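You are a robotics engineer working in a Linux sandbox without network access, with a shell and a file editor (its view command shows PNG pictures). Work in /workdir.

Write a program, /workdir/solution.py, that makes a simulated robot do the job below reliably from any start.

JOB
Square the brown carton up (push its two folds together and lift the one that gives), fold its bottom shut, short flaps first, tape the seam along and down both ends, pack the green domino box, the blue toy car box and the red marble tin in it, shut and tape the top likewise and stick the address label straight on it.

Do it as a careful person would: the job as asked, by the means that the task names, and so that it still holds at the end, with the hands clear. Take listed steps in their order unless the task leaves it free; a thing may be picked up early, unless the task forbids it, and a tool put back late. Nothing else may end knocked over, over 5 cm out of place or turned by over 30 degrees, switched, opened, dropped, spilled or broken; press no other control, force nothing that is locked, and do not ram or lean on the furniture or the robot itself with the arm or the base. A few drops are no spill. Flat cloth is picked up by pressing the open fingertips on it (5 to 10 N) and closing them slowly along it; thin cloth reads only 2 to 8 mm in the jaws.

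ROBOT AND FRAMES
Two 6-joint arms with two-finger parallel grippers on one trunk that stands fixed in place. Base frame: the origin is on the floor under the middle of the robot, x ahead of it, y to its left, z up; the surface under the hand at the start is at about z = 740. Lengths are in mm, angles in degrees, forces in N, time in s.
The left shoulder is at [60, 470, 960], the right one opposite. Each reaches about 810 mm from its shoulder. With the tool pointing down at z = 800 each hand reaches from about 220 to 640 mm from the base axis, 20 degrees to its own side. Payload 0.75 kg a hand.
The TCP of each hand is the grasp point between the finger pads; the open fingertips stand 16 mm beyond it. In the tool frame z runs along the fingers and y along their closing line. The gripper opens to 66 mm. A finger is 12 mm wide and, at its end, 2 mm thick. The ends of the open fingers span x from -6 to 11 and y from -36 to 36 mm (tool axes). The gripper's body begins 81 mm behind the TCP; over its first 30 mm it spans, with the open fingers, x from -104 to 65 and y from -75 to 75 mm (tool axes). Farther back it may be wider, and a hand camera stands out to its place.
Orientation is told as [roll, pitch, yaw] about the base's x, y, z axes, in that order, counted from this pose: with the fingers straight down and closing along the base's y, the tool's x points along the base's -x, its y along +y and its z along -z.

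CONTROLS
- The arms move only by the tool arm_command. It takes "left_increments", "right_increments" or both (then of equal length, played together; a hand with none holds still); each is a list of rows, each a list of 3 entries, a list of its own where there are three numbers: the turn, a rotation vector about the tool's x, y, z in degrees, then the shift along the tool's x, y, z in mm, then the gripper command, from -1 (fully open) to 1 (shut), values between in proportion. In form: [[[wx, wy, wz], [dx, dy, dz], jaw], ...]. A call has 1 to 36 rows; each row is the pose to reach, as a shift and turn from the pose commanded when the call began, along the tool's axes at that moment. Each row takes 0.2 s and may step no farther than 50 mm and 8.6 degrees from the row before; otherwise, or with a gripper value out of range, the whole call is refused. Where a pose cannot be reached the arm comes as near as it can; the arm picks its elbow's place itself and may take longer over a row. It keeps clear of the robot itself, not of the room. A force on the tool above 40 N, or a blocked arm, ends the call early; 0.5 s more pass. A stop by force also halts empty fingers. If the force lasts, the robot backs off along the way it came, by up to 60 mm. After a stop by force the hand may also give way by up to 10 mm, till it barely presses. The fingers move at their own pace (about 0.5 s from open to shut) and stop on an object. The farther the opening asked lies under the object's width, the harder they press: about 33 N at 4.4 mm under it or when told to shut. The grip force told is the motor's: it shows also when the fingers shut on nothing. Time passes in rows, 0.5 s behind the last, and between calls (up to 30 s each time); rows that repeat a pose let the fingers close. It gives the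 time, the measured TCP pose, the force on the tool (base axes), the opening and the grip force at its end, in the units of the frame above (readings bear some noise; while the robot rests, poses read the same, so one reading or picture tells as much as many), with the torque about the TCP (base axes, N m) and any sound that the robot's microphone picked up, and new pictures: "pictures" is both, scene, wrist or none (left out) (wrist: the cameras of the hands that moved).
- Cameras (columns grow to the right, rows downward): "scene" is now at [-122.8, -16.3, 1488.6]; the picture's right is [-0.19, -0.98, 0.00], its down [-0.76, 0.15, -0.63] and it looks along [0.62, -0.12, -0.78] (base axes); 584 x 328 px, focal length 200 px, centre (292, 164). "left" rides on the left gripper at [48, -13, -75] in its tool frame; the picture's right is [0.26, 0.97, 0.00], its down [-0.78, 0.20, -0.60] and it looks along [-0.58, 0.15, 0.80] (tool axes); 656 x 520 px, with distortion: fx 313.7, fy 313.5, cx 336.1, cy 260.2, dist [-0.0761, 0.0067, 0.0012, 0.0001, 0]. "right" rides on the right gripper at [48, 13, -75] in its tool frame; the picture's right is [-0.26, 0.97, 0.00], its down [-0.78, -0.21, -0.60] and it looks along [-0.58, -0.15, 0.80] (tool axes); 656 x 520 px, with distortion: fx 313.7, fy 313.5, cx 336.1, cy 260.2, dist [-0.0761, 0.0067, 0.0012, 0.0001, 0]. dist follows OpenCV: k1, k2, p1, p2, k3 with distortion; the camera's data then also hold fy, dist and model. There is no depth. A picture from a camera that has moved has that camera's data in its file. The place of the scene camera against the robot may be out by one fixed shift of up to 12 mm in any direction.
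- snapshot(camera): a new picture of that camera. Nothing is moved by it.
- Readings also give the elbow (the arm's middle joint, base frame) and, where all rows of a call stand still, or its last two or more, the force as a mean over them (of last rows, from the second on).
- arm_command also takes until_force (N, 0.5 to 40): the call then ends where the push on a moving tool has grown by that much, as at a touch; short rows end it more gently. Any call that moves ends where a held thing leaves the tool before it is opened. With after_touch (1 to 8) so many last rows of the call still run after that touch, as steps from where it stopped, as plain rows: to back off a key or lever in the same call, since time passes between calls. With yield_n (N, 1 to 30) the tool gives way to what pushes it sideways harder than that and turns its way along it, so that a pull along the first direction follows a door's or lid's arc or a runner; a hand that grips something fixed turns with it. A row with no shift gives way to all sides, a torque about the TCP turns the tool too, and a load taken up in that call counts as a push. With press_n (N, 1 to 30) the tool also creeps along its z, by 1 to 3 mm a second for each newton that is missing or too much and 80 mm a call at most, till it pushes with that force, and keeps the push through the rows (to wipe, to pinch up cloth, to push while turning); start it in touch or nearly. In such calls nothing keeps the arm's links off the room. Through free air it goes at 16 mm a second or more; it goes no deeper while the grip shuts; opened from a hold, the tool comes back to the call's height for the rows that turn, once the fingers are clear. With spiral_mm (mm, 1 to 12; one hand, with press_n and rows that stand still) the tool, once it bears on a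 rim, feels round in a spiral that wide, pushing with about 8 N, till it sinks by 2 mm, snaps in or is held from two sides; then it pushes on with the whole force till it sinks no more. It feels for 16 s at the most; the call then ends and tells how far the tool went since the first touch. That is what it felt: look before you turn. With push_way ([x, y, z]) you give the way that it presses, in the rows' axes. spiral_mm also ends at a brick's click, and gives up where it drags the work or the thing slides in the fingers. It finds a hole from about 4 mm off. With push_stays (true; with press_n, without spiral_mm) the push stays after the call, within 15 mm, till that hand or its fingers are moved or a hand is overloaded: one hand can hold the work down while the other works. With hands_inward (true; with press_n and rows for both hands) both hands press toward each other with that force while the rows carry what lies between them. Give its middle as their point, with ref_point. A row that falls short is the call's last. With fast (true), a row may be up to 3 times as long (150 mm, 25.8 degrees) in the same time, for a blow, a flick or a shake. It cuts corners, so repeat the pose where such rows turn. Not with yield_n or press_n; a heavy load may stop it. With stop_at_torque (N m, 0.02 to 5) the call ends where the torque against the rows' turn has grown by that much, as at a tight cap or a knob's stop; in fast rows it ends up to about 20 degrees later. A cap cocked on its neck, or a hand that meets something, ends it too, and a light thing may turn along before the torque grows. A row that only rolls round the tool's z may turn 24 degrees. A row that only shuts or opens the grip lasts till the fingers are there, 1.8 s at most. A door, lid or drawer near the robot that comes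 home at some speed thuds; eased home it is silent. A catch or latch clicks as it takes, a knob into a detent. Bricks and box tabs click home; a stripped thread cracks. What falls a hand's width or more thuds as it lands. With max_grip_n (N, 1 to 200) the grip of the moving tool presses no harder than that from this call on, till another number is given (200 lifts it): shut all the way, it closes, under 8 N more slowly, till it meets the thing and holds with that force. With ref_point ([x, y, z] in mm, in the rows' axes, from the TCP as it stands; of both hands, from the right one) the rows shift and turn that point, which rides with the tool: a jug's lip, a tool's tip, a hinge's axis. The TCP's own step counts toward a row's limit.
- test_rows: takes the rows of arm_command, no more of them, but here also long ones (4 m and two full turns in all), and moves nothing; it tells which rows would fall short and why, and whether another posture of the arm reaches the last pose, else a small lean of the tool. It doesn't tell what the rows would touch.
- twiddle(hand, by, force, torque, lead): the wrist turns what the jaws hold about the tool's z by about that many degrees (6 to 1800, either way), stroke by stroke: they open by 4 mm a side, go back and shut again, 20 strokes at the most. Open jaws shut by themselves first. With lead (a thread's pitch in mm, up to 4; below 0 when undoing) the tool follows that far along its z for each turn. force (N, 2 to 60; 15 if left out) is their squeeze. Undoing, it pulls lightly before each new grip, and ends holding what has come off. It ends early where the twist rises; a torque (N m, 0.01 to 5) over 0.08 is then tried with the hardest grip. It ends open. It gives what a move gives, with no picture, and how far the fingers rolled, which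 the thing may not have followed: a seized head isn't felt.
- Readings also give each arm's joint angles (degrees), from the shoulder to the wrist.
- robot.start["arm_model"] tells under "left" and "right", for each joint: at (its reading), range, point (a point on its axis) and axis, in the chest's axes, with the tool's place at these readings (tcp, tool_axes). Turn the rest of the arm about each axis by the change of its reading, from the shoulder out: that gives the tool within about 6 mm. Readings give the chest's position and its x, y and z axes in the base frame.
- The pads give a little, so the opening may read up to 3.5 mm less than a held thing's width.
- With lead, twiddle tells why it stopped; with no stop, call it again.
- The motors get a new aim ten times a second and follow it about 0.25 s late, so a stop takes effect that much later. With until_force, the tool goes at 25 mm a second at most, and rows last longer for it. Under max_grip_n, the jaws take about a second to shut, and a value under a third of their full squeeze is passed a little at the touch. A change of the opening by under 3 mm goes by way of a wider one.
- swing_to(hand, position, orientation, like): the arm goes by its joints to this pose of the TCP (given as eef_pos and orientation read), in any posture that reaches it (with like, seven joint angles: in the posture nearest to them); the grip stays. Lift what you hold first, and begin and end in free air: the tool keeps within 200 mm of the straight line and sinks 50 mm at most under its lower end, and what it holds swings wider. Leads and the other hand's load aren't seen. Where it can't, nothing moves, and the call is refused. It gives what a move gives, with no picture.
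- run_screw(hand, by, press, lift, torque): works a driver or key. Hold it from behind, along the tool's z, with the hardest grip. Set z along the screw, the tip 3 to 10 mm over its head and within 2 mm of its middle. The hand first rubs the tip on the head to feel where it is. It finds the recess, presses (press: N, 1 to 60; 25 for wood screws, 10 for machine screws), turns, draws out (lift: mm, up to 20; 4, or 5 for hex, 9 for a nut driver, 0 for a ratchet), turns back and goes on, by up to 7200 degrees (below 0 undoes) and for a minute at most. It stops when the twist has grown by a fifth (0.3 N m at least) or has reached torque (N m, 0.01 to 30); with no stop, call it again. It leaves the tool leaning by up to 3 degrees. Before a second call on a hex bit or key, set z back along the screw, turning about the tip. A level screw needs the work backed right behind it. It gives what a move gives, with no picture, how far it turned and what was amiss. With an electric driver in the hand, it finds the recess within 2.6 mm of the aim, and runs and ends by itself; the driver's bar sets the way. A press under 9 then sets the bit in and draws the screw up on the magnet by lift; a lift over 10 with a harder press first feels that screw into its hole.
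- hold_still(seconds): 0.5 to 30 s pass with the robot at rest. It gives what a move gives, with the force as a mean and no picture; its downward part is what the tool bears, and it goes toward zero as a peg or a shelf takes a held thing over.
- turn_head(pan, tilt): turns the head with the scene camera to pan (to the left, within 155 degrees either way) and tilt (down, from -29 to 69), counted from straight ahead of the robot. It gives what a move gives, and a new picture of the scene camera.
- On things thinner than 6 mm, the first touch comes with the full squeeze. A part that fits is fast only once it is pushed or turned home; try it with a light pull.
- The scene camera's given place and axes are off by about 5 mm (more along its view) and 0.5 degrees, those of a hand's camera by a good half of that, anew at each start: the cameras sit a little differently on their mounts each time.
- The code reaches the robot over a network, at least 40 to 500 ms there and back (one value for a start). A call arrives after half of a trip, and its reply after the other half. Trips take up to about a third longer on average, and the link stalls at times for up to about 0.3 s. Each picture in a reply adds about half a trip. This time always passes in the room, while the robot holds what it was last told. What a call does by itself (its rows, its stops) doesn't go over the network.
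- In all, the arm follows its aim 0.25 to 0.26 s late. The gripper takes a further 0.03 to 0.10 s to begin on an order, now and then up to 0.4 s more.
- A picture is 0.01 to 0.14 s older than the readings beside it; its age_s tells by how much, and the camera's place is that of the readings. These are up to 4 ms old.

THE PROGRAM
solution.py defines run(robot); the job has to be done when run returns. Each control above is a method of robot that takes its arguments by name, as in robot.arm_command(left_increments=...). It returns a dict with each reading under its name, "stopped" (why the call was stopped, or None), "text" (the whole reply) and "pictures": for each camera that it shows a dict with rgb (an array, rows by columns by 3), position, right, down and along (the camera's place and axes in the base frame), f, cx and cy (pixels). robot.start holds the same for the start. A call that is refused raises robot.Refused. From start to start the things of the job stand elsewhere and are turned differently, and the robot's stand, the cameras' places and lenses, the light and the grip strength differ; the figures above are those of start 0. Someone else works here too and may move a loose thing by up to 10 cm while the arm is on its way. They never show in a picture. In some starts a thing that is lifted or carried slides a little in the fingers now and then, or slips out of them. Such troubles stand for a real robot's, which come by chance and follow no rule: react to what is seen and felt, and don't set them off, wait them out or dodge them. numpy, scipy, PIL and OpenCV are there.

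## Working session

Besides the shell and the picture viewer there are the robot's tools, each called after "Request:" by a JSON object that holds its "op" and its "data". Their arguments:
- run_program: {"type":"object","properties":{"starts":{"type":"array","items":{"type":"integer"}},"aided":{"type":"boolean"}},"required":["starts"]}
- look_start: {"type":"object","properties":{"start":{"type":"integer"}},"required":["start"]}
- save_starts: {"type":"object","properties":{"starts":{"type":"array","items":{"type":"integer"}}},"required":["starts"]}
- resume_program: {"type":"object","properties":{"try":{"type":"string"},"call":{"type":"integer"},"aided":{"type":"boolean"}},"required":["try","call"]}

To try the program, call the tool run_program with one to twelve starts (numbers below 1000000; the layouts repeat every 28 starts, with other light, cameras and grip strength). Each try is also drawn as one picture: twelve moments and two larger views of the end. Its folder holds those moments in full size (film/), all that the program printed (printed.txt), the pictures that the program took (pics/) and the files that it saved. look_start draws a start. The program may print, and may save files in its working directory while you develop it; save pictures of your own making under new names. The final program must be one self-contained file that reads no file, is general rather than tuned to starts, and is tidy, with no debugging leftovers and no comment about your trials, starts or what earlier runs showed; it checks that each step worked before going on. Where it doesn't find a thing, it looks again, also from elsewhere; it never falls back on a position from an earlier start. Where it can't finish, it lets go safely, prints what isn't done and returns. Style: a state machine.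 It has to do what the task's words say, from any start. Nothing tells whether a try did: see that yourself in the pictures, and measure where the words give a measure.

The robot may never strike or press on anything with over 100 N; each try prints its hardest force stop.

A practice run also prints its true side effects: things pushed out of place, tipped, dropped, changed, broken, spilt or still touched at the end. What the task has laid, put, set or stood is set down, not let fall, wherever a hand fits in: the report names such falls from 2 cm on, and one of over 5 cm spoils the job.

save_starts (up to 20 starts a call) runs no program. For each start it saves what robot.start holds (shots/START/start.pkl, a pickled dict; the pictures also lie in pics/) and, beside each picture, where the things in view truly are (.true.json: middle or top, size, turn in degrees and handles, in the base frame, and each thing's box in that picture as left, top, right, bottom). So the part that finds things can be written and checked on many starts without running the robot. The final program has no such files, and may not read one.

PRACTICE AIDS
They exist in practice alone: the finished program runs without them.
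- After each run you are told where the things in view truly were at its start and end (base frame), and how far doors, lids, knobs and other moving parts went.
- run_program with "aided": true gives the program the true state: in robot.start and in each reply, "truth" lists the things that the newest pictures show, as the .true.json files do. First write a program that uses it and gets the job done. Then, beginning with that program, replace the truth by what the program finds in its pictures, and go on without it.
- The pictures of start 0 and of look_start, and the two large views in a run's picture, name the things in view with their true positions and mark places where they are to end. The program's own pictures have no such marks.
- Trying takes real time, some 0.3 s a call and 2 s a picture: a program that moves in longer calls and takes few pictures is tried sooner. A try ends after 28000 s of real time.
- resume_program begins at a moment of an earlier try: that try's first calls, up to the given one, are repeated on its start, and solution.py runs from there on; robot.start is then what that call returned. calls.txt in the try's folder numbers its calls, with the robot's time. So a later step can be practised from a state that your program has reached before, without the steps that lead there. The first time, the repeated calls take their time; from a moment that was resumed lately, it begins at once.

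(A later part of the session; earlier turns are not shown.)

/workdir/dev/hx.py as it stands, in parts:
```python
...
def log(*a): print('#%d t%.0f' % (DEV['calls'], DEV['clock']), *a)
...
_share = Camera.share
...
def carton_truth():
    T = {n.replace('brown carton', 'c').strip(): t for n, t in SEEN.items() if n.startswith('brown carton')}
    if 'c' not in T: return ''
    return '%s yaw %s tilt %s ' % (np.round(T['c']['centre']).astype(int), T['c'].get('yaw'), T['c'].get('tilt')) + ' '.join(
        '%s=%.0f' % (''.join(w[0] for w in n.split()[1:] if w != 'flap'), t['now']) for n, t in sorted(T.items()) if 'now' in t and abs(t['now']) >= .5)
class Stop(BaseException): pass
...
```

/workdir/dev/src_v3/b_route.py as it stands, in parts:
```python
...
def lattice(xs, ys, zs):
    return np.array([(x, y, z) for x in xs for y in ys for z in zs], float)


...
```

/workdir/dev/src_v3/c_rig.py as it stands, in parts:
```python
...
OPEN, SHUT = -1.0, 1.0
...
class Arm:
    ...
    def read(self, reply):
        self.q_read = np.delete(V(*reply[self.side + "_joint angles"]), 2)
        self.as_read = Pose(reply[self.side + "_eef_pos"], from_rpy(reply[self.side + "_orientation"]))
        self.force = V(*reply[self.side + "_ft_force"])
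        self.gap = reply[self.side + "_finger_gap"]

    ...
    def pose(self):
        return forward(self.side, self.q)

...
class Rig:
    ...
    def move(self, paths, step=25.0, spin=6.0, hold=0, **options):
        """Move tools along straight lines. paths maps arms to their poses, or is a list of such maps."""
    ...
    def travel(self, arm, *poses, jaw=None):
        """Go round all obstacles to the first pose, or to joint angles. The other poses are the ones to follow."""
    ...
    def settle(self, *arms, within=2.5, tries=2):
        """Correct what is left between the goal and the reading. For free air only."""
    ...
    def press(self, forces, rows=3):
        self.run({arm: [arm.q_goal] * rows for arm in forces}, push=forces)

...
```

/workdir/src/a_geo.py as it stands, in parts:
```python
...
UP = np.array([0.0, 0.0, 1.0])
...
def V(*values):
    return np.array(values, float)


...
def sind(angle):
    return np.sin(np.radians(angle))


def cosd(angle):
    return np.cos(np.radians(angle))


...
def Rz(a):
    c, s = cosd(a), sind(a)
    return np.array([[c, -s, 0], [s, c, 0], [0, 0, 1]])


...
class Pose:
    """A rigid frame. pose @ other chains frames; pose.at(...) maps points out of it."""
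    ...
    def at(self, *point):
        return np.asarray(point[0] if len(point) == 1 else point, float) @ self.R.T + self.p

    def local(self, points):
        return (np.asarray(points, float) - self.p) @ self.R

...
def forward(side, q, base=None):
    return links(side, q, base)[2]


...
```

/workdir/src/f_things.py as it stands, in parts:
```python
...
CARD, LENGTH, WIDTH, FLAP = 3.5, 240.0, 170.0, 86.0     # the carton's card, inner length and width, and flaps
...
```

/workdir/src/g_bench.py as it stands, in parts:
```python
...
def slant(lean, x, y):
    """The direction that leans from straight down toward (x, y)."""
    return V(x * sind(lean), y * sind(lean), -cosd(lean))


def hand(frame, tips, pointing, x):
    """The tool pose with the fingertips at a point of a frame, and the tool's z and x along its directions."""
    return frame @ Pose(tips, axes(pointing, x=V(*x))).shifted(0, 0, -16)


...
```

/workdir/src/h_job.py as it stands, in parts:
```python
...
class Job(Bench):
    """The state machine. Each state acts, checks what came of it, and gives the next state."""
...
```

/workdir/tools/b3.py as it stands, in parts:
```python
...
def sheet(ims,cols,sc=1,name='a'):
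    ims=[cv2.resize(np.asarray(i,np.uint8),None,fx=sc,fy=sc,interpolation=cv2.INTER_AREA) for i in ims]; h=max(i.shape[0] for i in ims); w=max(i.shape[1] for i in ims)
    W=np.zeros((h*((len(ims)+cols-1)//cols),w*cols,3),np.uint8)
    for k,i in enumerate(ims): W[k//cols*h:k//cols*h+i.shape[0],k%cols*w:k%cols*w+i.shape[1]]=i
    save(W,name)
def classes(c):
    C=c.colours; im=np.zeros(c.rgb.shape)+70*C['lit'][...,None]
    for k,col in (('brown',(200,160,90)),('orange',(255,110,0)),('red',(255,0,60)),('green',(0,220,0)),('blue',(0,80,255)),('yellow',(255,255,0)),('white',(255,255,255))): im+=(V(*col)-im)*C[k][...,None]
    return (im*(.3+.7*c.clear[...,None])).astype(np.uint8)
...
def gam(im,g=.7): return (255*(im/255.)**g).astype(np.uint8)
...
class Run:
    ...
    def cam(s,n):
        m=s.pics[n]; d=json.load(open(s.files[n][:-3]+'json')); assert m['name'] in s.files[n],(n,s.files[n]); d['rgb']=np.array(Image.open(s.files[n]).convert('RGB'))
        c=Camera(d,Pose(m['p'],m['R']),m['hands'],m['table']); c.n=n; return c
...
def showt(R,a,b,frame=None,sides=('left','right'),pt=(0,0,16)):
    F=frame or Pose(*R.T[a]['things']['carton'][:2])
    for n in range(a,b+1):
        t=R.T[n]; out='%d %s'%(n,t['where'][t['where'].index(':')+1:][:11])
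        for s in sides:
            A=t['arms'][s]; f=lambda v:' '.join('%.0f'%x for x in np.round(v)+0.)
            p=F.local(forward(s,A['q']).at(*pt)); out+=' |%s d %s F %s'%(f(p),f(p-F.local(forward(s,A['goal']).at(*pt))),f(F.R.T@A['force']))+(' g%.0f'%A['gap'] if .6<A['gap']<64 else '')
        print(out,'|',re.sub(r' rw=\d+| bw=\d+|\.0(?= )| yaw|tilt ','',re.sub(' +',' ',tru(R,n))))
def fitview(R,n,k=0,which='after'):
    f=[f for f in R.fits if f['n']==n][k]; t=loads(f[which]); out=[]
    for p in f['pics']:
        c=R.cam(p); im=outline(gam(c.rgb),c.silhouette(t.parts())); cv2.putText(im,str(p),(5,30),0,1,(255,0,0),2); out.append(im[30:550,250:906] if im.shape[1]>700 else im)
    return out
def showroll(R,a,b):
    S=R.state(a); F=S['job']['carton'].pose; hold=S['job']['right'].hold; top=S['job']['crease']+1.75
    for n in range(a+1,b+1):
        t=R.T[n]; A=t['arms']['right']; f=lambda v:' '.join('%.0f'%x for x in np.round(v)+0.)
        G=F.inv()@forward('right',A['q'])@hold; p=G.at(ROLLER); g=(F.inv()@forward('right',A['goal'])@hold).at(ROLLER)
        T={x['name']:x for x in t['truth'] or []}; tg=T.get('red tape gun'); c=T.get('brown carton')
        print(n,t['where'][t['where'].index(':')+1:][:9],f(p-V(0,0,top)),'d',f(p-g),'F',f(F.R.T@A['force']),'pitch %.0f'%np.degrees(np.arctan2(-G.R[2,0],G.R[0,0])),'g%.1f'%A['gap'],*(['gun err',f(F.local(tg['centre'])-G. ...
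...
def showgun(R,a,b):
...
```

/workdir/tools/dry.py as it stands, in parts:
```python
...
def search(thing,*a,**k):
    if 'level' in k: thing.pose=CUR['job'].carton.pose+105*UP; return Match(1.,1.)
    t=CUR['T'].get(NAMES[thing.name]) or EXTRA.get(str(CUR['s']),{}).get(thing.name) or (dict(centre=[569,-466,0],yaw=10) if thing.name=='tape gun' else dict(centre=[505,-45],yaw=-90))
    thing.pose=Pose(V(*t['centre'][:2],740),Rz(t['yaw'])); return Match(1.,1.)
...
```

```bash
cd /workdir && cat > /tmp/a.py <<'E'
exec(open('/workdir/tools/b3.py').read())
for r,a,b in (('067/25',58,67),('066/25',52,60),('067/7',54,59),('067/7',72,90)):
    R=Run(r); print(r); showt(R,a,b)
E
python3 /tmp/a.py
```

```text
067/25
58 1452 settle |-136 -3 18 d -2 -3 -4 F -4 -5 0 |265 0 33 d 1 0 0 F -1 1 2 | [505 -45 742] -90 0 lw=2
59 1452 settle |-132 2 25 d 2 2 4 F 4 4 0 |265 0 32 d 1 0 -1 F 0 2 3 | [505 -45 742] -90 0 lw=2
60 1453 check_ |-132 2 25 d 2 2 4 F 4 4 0 |265 0 32 d 1 0 -1 F 0 2 3 | [505 -45 742] -90 0 lw=2
61 1454 move>r |-128 3 2 d -2 3 2 F -9 -10 5 |257 0 11 d 1 0 0 F 2 -7 3 | [505 -44 742] -90 0 lw=2
62 1455 press> |-123 4 5 d 2 4 5 F -21 7 -4 |256 2 12 d 0 2 1 F 25 3 -3 | [508 -45 743] -90 0 lw=2
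63 1457 lift>m |-123 6 5 d 2 6 5 F -23 3 0 |256 1 30 d 2 1 -1 F 25 -2 -3 | [508 -45 749] -90 3 lw=2
64 1457 lift>m |-123 4 2 d -3 4 2 F -30 -11 4 |254 1 58 d 1 1 1 F 21 -2 -3 | [507 -44 756] -90 7 lw=2
65 1457 lift>m |-121 5 3 d -7 5 3 F -26 -9 5 |253 0 77 d 2 0 2 F 16 -2 -2 | [508 -45 761] -90 9 lw=2
66 1457 lift>m |-117 8 2 d -10 8 0 F -27 -12 5 |253 0 95 d 4 0 2 F 15 -2 -1 | [510 -49 766] -91 12 lw=2
67 1457 lift>p |-117 8 2 d -10 8 0 F -27 -12 5 |253 0 95 d 4 0 2 F 15 -2 -1 | [510 -49 766] -91 12 lw=2
066/25
52 1305 look_a |-93 -47 258 d 0 -2 1 F 1 1 0 |257 -46 256 d 0 0 2 F 0 4 1 | [505 -45 742] -90 0 lw=2
53 1305 look_a |-93 -47 258 d 0 -2 1 F 1 1 0 |257 -46 256 d 0 0 2 F 0 4 1 | [505 -45 742] -90 0 lw=2
54 1305 look_a |-93 -47 258 d 0 -2 1 F 1 1 0 |257 -46 256 d 0 0 2 F 0 4 1 | [505 -45 742] -90 0 lw=2
55 1386 travel |-134 -1 69 d -1 -1 -1 F 4 4 0 |257 -46 256 d 0 0 2 F 0 2 0 | [505 -45 742] -90 0 lw=2
56 1386 travel |-133 -1 69 d 0 -1 -1 F 4 6 0 |267 -3 80 d 2 0 -1 F 0 -1 -1 | [505 -45 742] -90 0 lw=2
57 1387 move>r |-134 -2 21 d -1 -1 0 F 2 3 1 |266 -3 34 d 1 0 1 F 1 3 3 | [505 -45 742] -90 0 lw=2
58 1388 settle |-135 -2 19 d -2 -2 -3 F 0 2 0 |266 -4 32 d 0 -1 -1 F 0 1 2 | [505 -45 742] -90 0 lw=2
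59 1388 settle |-132 2 24 d 1 2 2 F 0 -1 -1 |266 -4 32 d 0 -1 -1 F 0 2 2 | [505 -45 742] -90 0 lw=2
60 1389 check_ |-132 2 24 d 1 2 2 F 0 -1 -1 |266 -4 32 d 0 -1 -1 F 0 2 2 | [505 -45 742] -90 0 lw=2
067/7
54 1454 move>r |-129 2 2 d -3 2 2 F -10 -7 7 |256 0 11 d 0 0 0 F 2 -6 2 | [426 -64 742] -90 0 lw=2
55 1455 press> |-122 2 5 d 3 2 5 F -29 1 -3 |256 1 12 d -1 1 0 F 29 -1 -3 | [428 -63 743] -90 0 lw=2
56 1457 lift>m |-122 3 5 d 2 3 6 F -32 -5 0 |255 3 32 d 1 3 1 F 28 0 -3 | [429 -64 750] -90 3 lw=2
57 1457 lift>m |-122 3 3 d -2 3 3 F -30 -8 5 |253 3 60 d 0 3 3 F 21 -2 -3 | [429 -64 756] -90 7 lw=2
58 1457 lift>m |-119 5 3 d -6 5 4 F -29 -10 8 |253 2 77 d 2 2 2 F 18 -1 -2 | [430 -66 761] -90 9 lw=2
59 1457 lift>m |-115 7 3 d -9 7 1 F -24 -6 7 |254 2 96 d 5 2 2 F 16 -2 -1 | [431 -69 766] -91 12 lw=2
067/7
72 1452 settle |-134 0 20 d 0 0 -1 F 0 1 2 |253 -3 32 d -11 -3 -1 F -1 2 -2 | [426 -52 742] -90 0 lw=5
73 1452 settle |-134 -1 20 d 0 -1 -2 F 1 0 2 |263 3 37 d -1 3 4 F -1 2 -1 | [426 -52 742] -90 0 lw=5
74 1453 check_ |-134 -1 20 d 0 -1 -2 F 1 0 2 |263 3 37 d -1 3 4 F -1 2 -1 | [426 -52 742] -90 0 lw=5
75 1454 move>r |-128 2 2 d -2 2 3 F -10 -8 8 |253 -1 11 d -3 -1 0 F 2 -5 2 | [426 -51 742] -90 0 lw=5
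76 1455 press> |-120 2 5 d 6 2 5 F -24 -1 -5 |254 2 12 d -2 2 1 F 21 -1 -1 | [427 -54 743] -90 0 lw=5
77 1457 lift>m |-119 1 5 d 7 1 6 F -22 2 -3 |253 5 38 d 0 5 6 F 22 1 0 | [427 -55 743] -89 1 lw=14
78 1457 lift>m |-117 2 7 d 7 2 8 F -17 0 -1 |246 4 64 d -2 4 8 F 15 -1 1 | [427 -57 744] -90 1 lw=24
79 1457 lift>m |-116 0 6 d 7 0 6 F -16 -5 1 |239 3 82 d -3 3 7 F 10 0 0 | [425 -59 743] -89 1 lw=30
80 1457 lift>m |-115 -4 3 d 7 -4 1 F 0 7 -5 |230 0 97 d -4 0 4 F 8 -1 -2 | [422 -60 742] -89 0 lw=36
81 1457 lift>p |-115 -4 3 d 7 -4 1 F 0 7 -5 |230 0 97 d -4 0 4 F 8 -1 -2 | [422 -60 742] -89 0 lw=36
82 1458 lift>m |-115 -4 5 d 5 -4 -1 F 3 6 -6 |218 0 114 d -4 0 2 F 4 0 -4 | [422 -60 743] -89 0 lw=43
83 1458 lift>m |-112 -3 9 d 2 -3 -2 F 3 6 -5 |191 0 144 d -3 0 4 F 3 -1 -3 | [423 -63 747] -89 1 lw=57
84 1458 lift>m |-110 -1 8 d -2 -1 -4 F 1 6 -6 |160 2 162 d -1 2 3 F 6 -6 3 | [424 -65 748] -89 1 lw=69
85 1458 lift>m |-101 -1 9 d -2 -1 -5 F -1 0 0 |121 0 169 d -1 0 1 F 5 -6 1 | [424 -74 746] -89 2 lw=90
86 1458 lift>p |-101 -1 9 d -2 -1 -5 F -1 0 0 |121 0 169 d -1 0 1 F 5 -6 1 | [424 -74 746] -89 2 lw=90
87 1459 press> |-102 -2 9 d -3 -2 -5 F -1 -1 0 |119 -1 169 d -3 -1 1 F 5 -5 0 | [424 -72 746] -89 2 lw=90
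88 1460 bear_d |-104 -1 7 d -5 -1 -8 F -1 0 1 |123 -1 166 d 1 -1 -2 F 0 1 17 | [424 -73 742] -89 0 lw=86
89 1461 move>r |-185 0 125 d -1 0 0 F 3 5 -3 |124 -1 166 d 2 -1 -2 F 1 3 18 | [424 -73 742] -89 0 lw=86
90 1462 park>t |-519 11 305 d 0 0 1 F 1 -2 -1 |124 -1 167 d 2 -1 -2 F 1 1 18 | [424 -73 742] -89 0 lw=86
```

```bash
cd /workdir && cat > dev/x41.py <<'E'

def lw():
    t = {t['name']: t for t in TRACE[-1]['truth'] or []}.get('brown carton left wall'); return t['now'] if t else -1
def square(self):
    left, right, tube, along = self.left, self.right, self.carton.pose, self.carton.pose.R[:, 0]
    def hands(ll, rl, away=0, rise=0, lift=0):
        L = hand(tube, (-LENGTH / 2 - 6 * cosd(ll) - away, 0, max(11 * sind(ll), -6 * sind(ll)) - 3 + rise), slant(ll, 1, 0), (-1, 0, 0))
        top = 13.9; overlap = min(top - 1, 66 * sind(rl) - 1)
        outer = V(LENGTH / 2 + WIDTH - overlap * sind(rl) / cosd(rl) + away, 0, top - overlap + rise + lift)
        return {left: L, right: hand(tube, outer + 33 * V(-cosd(rl), 0, sind(rl)), slant(rl, -1, 0), (0, -1, 0))}
    def sq(f, down): return {left: f * along - down * UP, right: -f * along}
    first = True
    for ll, rl, down in CONFIGS:
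        if first:
            for arm in self.arms: self.travel(arm, hands(ll, rl, 8, 70)[arm], hands(ll, rl)[arm], jaw=SHUT if arm is left else OPEN)
        first = False
        self.move(hands(ll, rl, 10, 22)); self.settle(left, right, within=1.5)
        self.move([hands(ll, rl, 10), hands(ll, rl)], step=5); self.press(sq(12, down), rows=3); out = ['%.1f:' % lw()]
        self.move(hands(ll, rl, lift=16), step=6); out.append('%.1f' % lw())
        for f in (17, 22, 26, 30, 33):
            if lw() > 5: break
            self.press(sq(f, down), rows=2); out.append('%d(%.0f)=%.1f' % (f, -right.force @ -along, lw()))
        log('cfg', ll, rl, down, *out, 'z', tube.local(left.tips)[2].round(1), re.search(r'tilt \d+', carton_truth()).group(0))
        self.move(hands(ll, rl), step=6, push=sq(6, 0)); self.press(sq(0, 0), rows=2); self.move(hands(ll, rl, 10), step=5)
        c = SEEN['brown carton']; tube = Pose(V(*c['centre'][:2], 740) + (OFF if 'OFF' in globals() else 0), Rz(c['yaw'])); along = tube.R[:, 0]
    raise Stop()
Job.square = square
CONFIGS = [(14, 18, 6), (5, 18, 6), (-5, 18, 6), (25, 18, 6), (14, 11, 6), (5, 11, 6), (-5, 11, 6), (14, 28, 6), (5, 28, 6), (14, 18, 0), (14, 18, 12)]
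def patch(job):
    global OFF
    OFF = job.carton.pose.p - V(*SEEN['brown carton']['centre'][:2], 740)
E
tools/mk x=x41.py 067/25:54
```

```text
067_start25 54
built 00:43:29
```

Request:
{"op": "resume_program", "data": {"try": "067_start25", "call": 54, "aided": true}}

```text
start 25: the program ran to its end; ended at 363 s after 174 calls; force stops 0; side effects: none; picture: runs/068_start25/film.png
truly, at the start (base frame, mm): green domino box middle [492.0, 203.0, 758.0], turned 16.0 degrees; brown carton inside top [460.0, -45.0, 828.0], turned -90.0 degrees; blue toy car box middle [572.0, 318.0, 760.0], turned 139.0 degrees; red marble tin middle [410.0, -420.0, 766.0], turned -90.0 degrees; address label middle [623.0, 190.0, 815.0], turned -90.0 degrees; brown carton back bottom flap middle [411.0, -215.0, 752.0], turned to 0.0 degrees (shut 90.0, open 0.0); brown carton front bottom flap middle [411.0, -45.0, 742.0], turned to 0.0 degrees (shut 90.0, open 0.0); brown carton left bottom flap middle [415.0, -10.0, 749.0], turned to 0.0 degrees (shut 90.0, open 0.0); brown carton back wall middle [505.0, -215.0, 752.0], turned to 178.0 degrees (shut 90.0, open 0.0); brown carton left wall middle [505.0, -10.0, 749.0], turned to 2.0 degrees (shut 90.0, open 0.0); brown carton back top flap middle [599.0, -215.0, 752.0], turned to 0.0 degrees (shut 90.0, open 0.0); brown carton front top flap middle [599.0, -45.0, 742.0], turned to 0.0 degrees (shut 90.0, open 0.0); brown carton left top flap middle [595.0, -10.0, 749.0], turned to 0.0 degrees (shut 90.0, open 0.0)
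truly, at the end (base frame, mm): brown carton middle [521.0, -11.0, 742.0], turned -87.0 degrees; green domino box middle [492.0, 203.0, 758.0], turned 16.0 degrees; brown carton inside top [476.0, -13.0, 828.0], turned -87.0 degrees; blue toy car box middle [572.0, 318.0, 760.0], turned 139.0 degrees; red marble tin middle [410.0, -420.0, 766.0], turned -90.0 degrees; address label middle [623.0, 190.0, 815.0], turned -90.0 degrees; brown carton left wall middle [519.0, 24.0, 749.0], turned to 2.0 degrees (shut 90.0, open 0.0); brown carton back wall middle [529.0, -180.0, 752.0], turned to 178.0 degrees (shut 90.0, open 0.0); brown carton left bottom flap middle [429.0, 20.0, 749.0], turned to 0.0 degrees (shut 90.0, open 0.0); brown carton left top flap middle [609.0, 29.0, 749.0], turned to 0.0 degrees (shut 90.0, open 0.0); brown carton back top flap middle [623.0, -175.0, 752.0], turned to 0.0 degrees (shut 90.0, open 0.0); brown carton back bottom flap middle [436.0, -185.0, 752.0], turned to 0.0 degrees (shut 90.0, open 0.0); label feeder middle [656.0, 190.0, 777.0], turned -90.0 degrees; brown carton front bottom flap middle [427.0, -15.0, 742.0], turned to 0.3 degrees (shut 90.0, open 0.0); brown carton front top flap middle [615.0, -6.0, 742.0], turned to 0.1 degrees (shut 90.0, open 0.0); red tape gun middle [569.0, -466.0, 769.0], turned 10.0 degrees
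truly, parts that move: brown carton back bottom flap turns from 90 (shut) to 0 (open) degrees: 0 at the start, 0 to 0 on the way, 0 at the end; brown carton front bottom flap turns from 90 (shut) to 0 (open) degrees: 0 at the start, 0 to 0.3 on the way, 0.3 at the end; brown carton left bottom flap turns from 90 (shut) to 0 (open) degrees: 0 at the start, 0 to 0 on the way, 0 at the end; brown carton back wall turns from 90 (shut) to 0 (open) degrees: 178 at the start, 171.1 to 178 on the way, 178 at the end; brown carton left wall turns from 90 (shut) to 0 (open) degrees: 2 at the start, 2 to 8.9 on the way, 2 at the end; brown carton back top flap turns from 90 (shut) to 0 (open) degrees: 0 at the start, 0 to 0 on the way, 0 at the end; brown carton front top flap turns from 90 (shut) to 0 (open) degrees: 0 at the start, 0 to 0.1 on the way, 0.1 at the end; brown carton left top flap turns from 90 (shut) to 0 (open) degrees: 0 at the start, 0 to 0 on the way, 0 at the end
```

```bash
cd /workdir && tools/log 068
```

```text
00:48:28
-- 068_start25
#64 t154 cfg 14 18 6 2.0: 2 17(16)=2 22(20)=7.8 z 2.3 tilt 0
#78 t171 cfg 5 18 6 2.0: 2 17(17)=2 22(23)=2 26(24)=2 30(27)=2 33(29)=2 z 1.6 tilt 0
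square: the left hand cannot reach [505. 83. 753.]
#84 t178 == recover [505 -41] -90 [2] | [505 -45 742] -90 lw=2
#104 t216 cfg 14 18 6 2.0: 2 17(17)=2 22(21)=8.4 z 2.3 tilt 0
#116 t229 cfg 5 18 6 2.0: 2 17(15)=2 22(20)=2 26(25)=2 30(27)=2 33(28)=2 z 4.3 tilt 2
#128 t243 cfg -5 18 6 2.0: 2 17(18)=2 22(22)=2 26(26)=2 30(27)=2 33(28)=2 z 5.6 tilt 2
#139 t257 cfg 25 18 6 2.0: 2 17(17)=2 22(24)=2 26(24)=2 30(25)=8.9 z 5.1 tilt 0
#150 t270 cfg 14 11 6 2.0: 2 17(15)=2 22(20)=8.2 z 2.6 tilt 0
#163 t286 cfg 5 11 6 2.0: 2 17(15)=2 22(20)=2 26(25)=2 30(27)=2 33(29)=2 z 1 tilt 3
#177 t302 cfg -5 11 6 2.0: 2 17(14)=2 22(19)=2 26(24)=2 30(28)=2 33(27)=2 z 1.8 tilt 3
#187 t315 cfg 14 28 6 2.0: 2 17(15)=8.5 z 2.1 tilt 0
#200 t330 cfg 5 28 6 2.0: 2 17(17)=2 22(23)=2 26(24)=2 30(25)=2 33(29)=2 z 2.2 tilt 3
#214 t346 cfg 14 18 0 2.0: 2 17(16)=2 22(24)=2 26(24)=2 30(26)=2 33(28)=2 z 8.2 tilt 2
#225 t360 cfg 14 18 12 2.0: 2 17(17)=2 22(22)=8.8 z 2.1 tilt 0
#228 t363 end
```

```bash
cd /workdir && sed -i 's/^CONFIGS = .*/CONFIGS = [(14, 28, 7), (11, 28, 7), (17, 28, 7), (20, 28, 7), (8, 28, 7), (14, 35, 7), (17, 35, 7), (14, 23, 7), (17, 18, 7)]/; s/for f in (17, 22, 26, 30, 33)/for f in (15, 19, 23, 27, 32)/' dev/x41.py && tools/mk x=x41.py 067/7:49
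```

```text
067_start7 49
built 00:48:47
```

Request:
{"op": "resume_program", "data": {"try": "067_start7", "call": 49, "aided": true}}

```text
start 7: the program ran to its end; ended at 311 s after 116 calls; force stops 0; side effects: none; picture: runs/069_start7/film.png
truly, at the start (base frame, mm): brown carton middle [426.0, -65.0, 742.0], turned -90.0 degrees; green domino box middle [370.0, 183.0, 758.0], turned 28.0 degrees; brown carton inside top [381.0, -65.0, 828.0], turned -90.0 degrees; blue toy car box middle [471.0, 357.0, 760.0], turned -71.0 degrees; red marble tin middle [294.0, -446.0, 766.0], turned -81.0 degrees; address label middle [579.0, 170.0, 815.0], turned -119.0 degrees; brown carton front bottom flap middle [332.0, -65.0, 742.0], turned to 0.0 degrees (shut 90.0, open 0.0); brown carton left bottom flap middle [336.0, -29.0, 749.0], turned to 0.0 degrees (shut 90.0, open 0.0); brown carton back bottom flap middle [332.0, -234.0, 752.0], turned to 0.0 degrees (shut 90.0, open 0.0); brown carton left wall middle [426.0, -30.0, 749.0], turned to 2.0 degrees (shut 90.0, open 0.0); brown carton back wall middle [425.0, -235.0, 752.0], turned to 178.0 degrees (shut 90.0, open 0.0); brown carton front top flap middle [520.0, -65.0, 742.0], turned to 0.0 degrees (shut 90.0, open 0.0); brown carton left top flap middle [516.0, -30.0, 749.0], turned to 0.0 degrees (shut 90.0, open 0.0); brown carton back top flap middle [519.0, -235.0, 752.0], turned to 0.0 degrees (shut 90.0, open 0.0); label feeder middle [607.0, 154.0, 777.0], turned -119.0 degrees; red tape gun middle [521.0, -446.0, 769.0], turned -10.0 degrees
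truly, at the end (base frame, mm): brown carton middle [449.0, -29.0, 742.0], turned -92.0 degrees; green domino box middle [370.0, 183.0, 758.0], turned 28.0 degrees; brown carton inside top [404.0, -28.0, 828.0], turned -92.0 degrees; blue toy car box middle [471.0, 357.0, 760.0], turned -71.0 degrees; red marble tin middle [294.0, -446.0, 766.0], turned -81.0 degrees; address label middle [579.0, 170.0, 815.0], turned -119.0 degrees; brown carton left wall middle [450.0, 6.0, 749.0], turned to 2.0 degrees (shut 90.0, open 0.0); brown carton back wall middle [444.0, -199.0, 752.0], turned to 178.0 degrees (shut 90.0, open 0.0); brown carton left top flap middle [540.0, 3.0, 749.0], turned to 0.0 degrees (shut 90.0, open 0.0); brown carton left bottom flap middle [360.0, 8.0, 749.0], turned to 0.0 degrees (shut 90.0, open 0.0); brown carton back bottom flap middle [351.0, -197.0, 752.0], turned to 0.0 degrees (shut 90.0, open 0.0); brown carton back top flap middle [538.0, -202.0, 752.0], turned to 0.0 degrees (shut 90.0, open 0.0); brown carton front top flap middle [543.0, -32.0, 742.0], turned to 0.0 degrees (shut 90.0, open 0.0); label feeder middle [607.0, 154.0, 777.0], turned -119.0 degrees; brown carton front bottom flap middle [355.0, -27.0, 742.0], turned to 0.2 degrees (shut 90.0, open 0.0); red tape gun middle [521.0, -446.0, 769.0], turned -10.0 degrees
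truly, parts that move: brown carton front bottom flap turns from 90 (shut) to 0 (open) degrees: 0 at the start, 0 to 0.2 on the way, 0.2 at the end; brown carton left bottom flap turns from 90 (shut) to 0 (open) degrees: 0 at the start, 0 to 0 on the way, 0 at the end; brown carton back bottom flap turns from 90 (shut) to 0 (open) degrees: 0 at the start, 0 to 0 on the way, 0 at the end; brown carton left wall turns from 90 (shut) to 0 (open) degrees: 2 at the start, 2 to 8.9 on the way, 2 at the end; brown carton back wall turns from 90 (shut) to 0 (open) degrees: 178 at the start, 171.1 to 178 on the way, 178 at the end; brown carton front top flap turns from 90 (shut) to 0 (open) degrees: 0 at the start, 0 to 0 on the way, 0 at the end; brown carton left top flap turns from 90 (shut) to 0 (open) degrees: 0 at the start, 0 to 0 on the way, 0 at the end; brown carton back top flap turns from 90 (shut) to 0 (open) degrees: 0 at the start, 0 to 0 on the way, 0 at the end
```

```bash
cd /workdir && tools/log 069; cat > /tmp/a.py <<'E'
exec(open('/workdir/tools/b3.py').read())
R=Run('067/7')
def showa(R,a,b,side):
    for n in range(a,b+1):
        t=R.T[n]; A=t['arms'][side]; P=forward(side,A['q']); G=forward(side,A['goal']); T={x['name']:x for x in t['truth'] or []}
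        print(n,t['where'][-22:],P.at(0,0,16).round(),'d',(P.at(0,0,16)-G.at(0,0,16)).round(),'F',A['force'].round(),'q',A['q'].round(),[(k[4:8],v['centre'],v['yaw']) for k,v in T.items() if 'gun' in k or 'tin' in k],t['extra'] and t['extra'][0][:30])
showa(R,166,171,'right'); showa(R,198,203,'right'); showa(R,441,444,'right')
print(R.T[443]['things']['tape gun'][0],R.T[168]['things']['tape gun'][0])
E
python3 /tmp/a.py
```

```text
00:53:12
-- 069_start7
#59 t160 cfg 14 28 7 2.0: 2 15(16)=2 19(19)=8.3 z 2.4 tilt 0
#72 t178 cfg 11 28 7 2.0: 2 15(16)=2 19(18)=2 23(22)=2 27(24)=8.8 z 2.5 tilt 0
#86 t199 cfg 17 28 7 2.0: 2 15(16)=2 19(19)=2 23(22)=2 27(26)=2 32(30)=2 z 3.2 tilt 3
#98 t215 cfg 20 28 7 2.0: 2 15(17)=2 19(19)=2 23(23)=2 27(28)=2 32(28)=8.9 z 3.7 tilt 0
#112 t236 cfg 8 28 7 2.0: 2 15(14)=2 19(19)=2 23(25)=2 27(28)=2 32(30)=2 z 2 tilt 3
#124 t253 cfg 14 35 7 2.0: 2 15(2)=2 19(3)=2.1 23(6)=2 27(9)=2 32(14)=2 z 3.9 tilt 10
#138 t273 cfg 17 35 7 2.0: 2 15(1)=2 19(0)=2 23(3)=2 27(4)=2 32(3)=2 z 13.1 tilt 10
#150 t291 cfg 14 23 7 2.0: 2 15(14)=2 19(18)=2.3 23(21)=8.7 z 2.2 tilt 0
#162 t307 cfg 17 18 7 2.0: 2 15(13)=2 19(18)=2 23(20)=2 27(25)=2 32(28)=2 z 3.4 tilt 3
#165 t311 end
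166 un:1662 pick_up>settle [ 495. -456.  818.] d [2. 1. 5.] F [ 1. -0.  0.] q [   4.   15.  135. -162.   15.  -11.] [('marb', [294.0, -446.0, 766.0], -81.0), ('tape', [521.0, -446.0, 769.0], -10.0)] []
167 n:1662 pick_up>picture [ 495. -456.  818.] d [2. 1. 5.] F [ 1. -0.  0.] q [   4.   15.  135. -162.   15.  -11.] [('marb', [294.0, -446.0, 766.0], -81.0), ('tape', [521.0, -446.0, 769.0], -10.0)] []
168 gun:1662 pick_up>glide [ 498. -457.  757.] d [ 6. -1. 10.] F [-3. -2. 20.] q [   4.   27.  130. -162.   15.  -11.] [('marb', [297.0, -446.0, 769.0], -81.0), ('tape', [521.0, -446.0, 769.0], -10.0)] []
169 un:1662 pick_up>settle [ 496. -456.  754.] d [4. 1. 7.] F [ 3. -0. 25.] q [   4.   27.  130. -163.   13.  -11.] [('marb', [297.0, -446.0, 768.0], -80.0), ('tape', [521.0, -446.0, 769.0], -10.0)] []
170 un:1662 pick_up>settle [ 499. -450.  757.] d [ 7.  7. 10.] F [ 3.  1. 15.] q [   5.   27.  130. -163.   14.  -13.] [('marb', [298.0, -446.0, 769.0], -79.0), ('tape', [521.0, -446.0, 769.0], -10.0)] stopped in row 3 (right hand):
171 ver:1856 back_off>move [ 499. -456.  757.] d [ 0. -6. -0.] F [-2. -0.  3.] q [   4.   27.  130. -162.   14.  -12.] [('marb', [298.0, -447.0, 770.0], -79.0), ('tape', [521.0, -446.0, 769.0], -10.0)] []
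198 gun:1662 pick_up>glide [ 493. -456.  811.] d [-1.  1. -2.] F [-4.  1.  1.] q [   4.   16.  135. -163.   14.  -10.] [('marb', [294.0, -446.0, 766.0], -78.0), ('tape', [521.0, -446.0, 769.0], -10.0)] []
199 un:1662 pick_up>settle [ 493. -458.  811.] d [-1. -1. -2.] F [ 1. -1. -1.] q [   4.   16.  135. -162.   14.  -12.] [('marb', [294.0, -446.0, 766.0], -78.0), ('tape', [521.0, -446.0, 769.0], -10.0)] []
200 un:1662 pick_up>settle [ 496. -455.  818.] d [2. 1. 5.] F [-1. -0. -0.] q [   4.   16.  135. -163.   14.  -10.] [('marb', [294.0, -446.0, 766.0], -78.0), ('tape', [521.0, -446.0, 769.0], -10.0)] []
201 n:1662 pick_up>picture [ 496. -455.  818.] d [2. 1. 5.] F [-1. -0. -0.] q [   4.   16.  135. -163.   14.  -10.] [('marb', [294.0, -446.0, 766.0], -78.0), ('tape', [521.0, -446.0, 769.0], -10.0)] []
202 gun:1662 pick_up>glide [ 498. -456.  755.] d [5. 1. 8.] F [-3. -1. 19.] q [   4.   27.  130. -161.   14.  -12.] [('marb', [297.0, -446.0, 768.0], -78.0), ('tape', [521.0, -446.0, 769.0], -10.0)] []
203 un:1662 pick_up>settle [ 498. -457.  754.] d [6. 0. 7.] F [ 3. -3. 21.] q [   4.   27.  130. -160.   14.  -13.] [('marb', [297.0, -446.0, 769.0], -78.0), ('tape', [521.0, -446.0, 769.0], -10.0)] []
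441 un:1662 pick_up>travel [ 502. -453.  815.] d [-1.  2.  2.] F [-1. -0. -0.] q [   3.   16.  130. -150.    6.  -25.] [('tape', [523.0, -441.0, 769.0], -4.0)] []
442 gun:1662 pick_up>glide [ 502. -454.  808.] d [-0.  1. -0.] F [-5.  1.  2.] q [   3.   17.  130. -150.    6.  -25.] [('tape', [523.0, -441.0, 769.0], -4.0)] []
443 n:1662 pick_up>picture [ 502. -454.  808.] d [-0.  1. -0.] F [-5.  1.  2.] q [   3.   17.  130. -150.    6.  -25.] [('tape', [523.0, -441.0, 769.0], -4.0)] []
444 gun:1662 pick_up>glide [ 527. -454.  790.] d [27.  1. 48.] F [1. 0. 1.] q [   3.   23.  124. -148.    6.  -25.] [('tape', [548.0, -441.0, 769.0], -7.0)] stopped in row 12 (right hand)
[ 528.9 -439.6  732.1] [ 522.4 -445.9  740. ]
```

```bash
cd /workdir && cat > /tmp/a.py <<'E'
exec(open('/workdir/tools/b3.py').read())
R=Run('067/7')
F=Pose(*R.T[322]['things']['carton'][:2]); inside=F.at(lattice(range(-116, 117, 3), range(-81, 82, 3), (45,)))
for n in (293,322,387):
    c=R.cam(n); print(n,[(k,round(_share(c,k,inside)[0],4)) for k in ('red','white','green','blue')])
showroll(R,207,237)
showgun(R,207,214)
ims=fitview(R,210,0,'thing')+fitview(R,210)+[classes(R.cam(210)),gam(R.cam(387).rgb)]+[gam(R.cam(n).rgb) for n in (248,250)]
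sheet(ims,3,.8)
E
python3 /tmp/a.py
```

```text
293 [('red', 0.0), ('white', 0.0966), ('green', 0.0725), ('blue', 0.0)]
322 [('red', 0.0), ('white', 0.1147), ('green', 0.0639), ('blue', 0.1088)]
387 [('red', 0.0104), ('white', 0.1531), ('green', 0.0639), ('blue', 0.1037)]
208 1684 trav 180 -141 12 d 1 -1 -4 F -5 -3 -6 pitch 125 g21.9 gun err -1 4 -2 c -2 -87 136 -39.0
209 1684 trav 156 2 -31 d 1 2 -1 F 1 2 -5 pitch 135 g21.9 gun err -2 4 -2 c -2 -87 136 -39.0
210 1686 chec 156 2 -31 d 1 2 -1 F 1 2 -5 pitch 135 g21.9 gun err -2 4 -2 c -2 -87 136 -39.0
211 1688 roll 152 -23 -45 d 0 0 -3 F -8 -7 -4 pitch 135 g21.9 gun err -2 3 -2 c -2 -87 136 -39.0
212 1689 sett 152 -23 -43 d 1 0 0 F 4 3 -4 pitch 135 g21.9 gun err -2 3 -2 c -2 -87 136 -39.0
213 1691 roll 139 -23 -43 d 1 0 -1 F 9 8 -5 pitch 135 g21.9 gun err -2 3 -3 c -2 -87 136 -39.0
214 1692 roll 136 -23 -43 d -2 0 -1 F 12 6 -5 pitch 134 g22.0 gun err -1 3 -3 c -2 -87 136 -39.0 heard: rip
215 1694 roll 135 -22 -4 d -1 1 -2 F 6 1 -8 pitch 133 g21.9 gun err -2 4 -3 c -2 -87 136 -39.0 heard: rip
216 1701 roll 122 -21 21 d -10 2 4 F 2 1 -7 pitch 135 g21.9 gun err -1 4 -4 c -1 -88 136 -39.0
217 1703 roll 104 -25 14 d -7 -2 -2 F 6 8 2 pitch 121 g22.0 gun err -2 5 -3 c -1 -88 136 -39.0 heard: rip
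218 1704 roll 73 -25 13 d -8 -2 -2 F 4 6 4 pitch 101 g22.0 gun err -1 5 -3 c -1 -88 136 -39.0 heard: rip, rip
219 1705 roll 21 -24 13 d -7 -1 0 F 2 5 6 pitch 96 g22.0 gun err 0 4 -3 c -1 -88 136 -39.0 heard: rip, rip
220 1706 hold 20 -23 14 d -8 0 1 F 3 7 7 pitch 96 g22.0 gun err 0 4 -5 c -1 -86 136 -39.0
221 1706 hold 20 -24 14 d -8 -1 1 F 2 5 6 pitch 96 g22.0 gun err 0 4 -4 c -1 -86 136 -39.0
222 1706 hold 20 -24 14 d -8 -1 1 F 2 3 4 pitch 96 g22.0 gun err 0 4 -4 c -1 -86 136 -39.0
223 1706 hold 20 -24 14 d -8 -1 1 F 2 4 4 pitch 96 g22.0 gun err 0 4 -4 c -1 -86 136 -39.0
224 1707 roll -55 -23 13 d -4 0 0 F 2 -6 6 pitch 85 g22.0 gun err 0 5 -3 c -1 -85 136 -39.0 heard: rip, rip
225 1708 roll -111 -24 11 d 4 -1 -2 F 5 -5 2 pitch 58 g22.3 gun err 2 5 -1 c -1 -85 136 -39.0 heard: rip, rip, rip
226 1710 roll -148 -29 -10 d -8 -6 -18 F 9 -8 -7 pitch 38 g22.0 gun err 3 4 -1 c -1 -85 136 -39.0
227 1712 roll -137 -24 -22 d 2 -1 -10 F 7 -7 -4 pitch 27 g22.0 gun err 3 5 -1 c -1 -85 136 -39.0
228 1713 roll -134 -22 -26 d 5 1 -4 F -15 9 -4 pitch 29 g22.1 gun err 3 4 -3 c -1 -85 136 -39.0
229 1714 roll -131 -21 -46 d 2 2 -5 F -14 8 -4 pitch 34 g22.0 gun err 4 4 -4 c -1 -85 136 -39.0 heard: rip
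230 1715 roll -130 -22 -46 d 3 1 -4 F -11 9 -4 pitch 41 g22.0 gun err 4 5 -4 c -1 -85 136 -39.0
231 1716 roll -133 -21 -44 d -1 2 1 F -10 9 -1 pitch 60 g22.0 gun err 1 4 -5 c -1 -85 136 -39.0 heard: snap
232 1717 roll -163 -23 -45 d -1 0 -3 F 7 -7 -7 pitch 55 g22.0 gun err 1 4 -5 c -1 -85 136 -39.0
233 1718 move -173 -23 60 d -2 0 -3 F 8 -10 -9 pitch 55 g22.0 gun err 2 4 -5 c -1 -85 136 -39.0
234 1719 pres -174 -23 61 d -2 0 -2 F 8 -9 -10 pitch 55 g22.0 gun err 2 5 -5 c 0 -84 136 -39.0
235 1720 move -174 -23 61 d -2 0 -3 F 7 -9 -9 pitch 55 g22.0 gun err 2 5 -4 c 0 -84 136 -39.0
236 1721 put_ 495 -201 175 d 0 3 -5 F 4 5 -7 pitch -37 g22.0 gun err 4 3 -4 c 0 -84 136 -39.0
237 1721 put_ 499 -164 -70 d -3 1 -4 F 0 0 -5 pitch -9 g22.0 gun err 2 1 -7 c 0 -84 136 -39.0
208 1684 trav roller normal/tilt: goal -45.6   5.7 read -45.5   6.0 true -51.2  -2.0 in hand [ 0.1  9.8 -1.1] wall [-40.5]
209 1684 trav roller normal/tilt: goal -40.1   0.0 read -40.2  -0.1 true -47.3  -7.0 in hand [ 0.1  9.9 -0.5] wall [-40.5]
210 1686 chec roller normal/tilt: goal -40.1   0.0 read -40.2  -0.1 true -47.3  -7.0 in hand [ 0.1  9.9 -0.5] wall [-40.5]
211 1688 roll roller normal/tilt: goal -36.0   4.1 read -35.9   4.1 true -43.0  -3.0 in hand [-0.  10.  -0.7] wall [-40.5]
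212 1689 sett roller normal/tilt: goal -36.0   4.1 read -35.9   4.2 true -43.0  -3.0 in hand [-0.1 10.1 -0.7] wall [-40.5]
213 1691 roll roller normal/tilt: goal -36.0   4.1 read -36.0   4.3 true -43.0  -3.0 in hand [-0.3 10.  -0.8] wall [-40.5]
214 1692 roll roller normal/tilt: goal -36.0   4.1 read -35.1   3.6 true -41.7  -4.0 in hand [-0.4 10.   0.9] wall [-40.5] heard: rip
```

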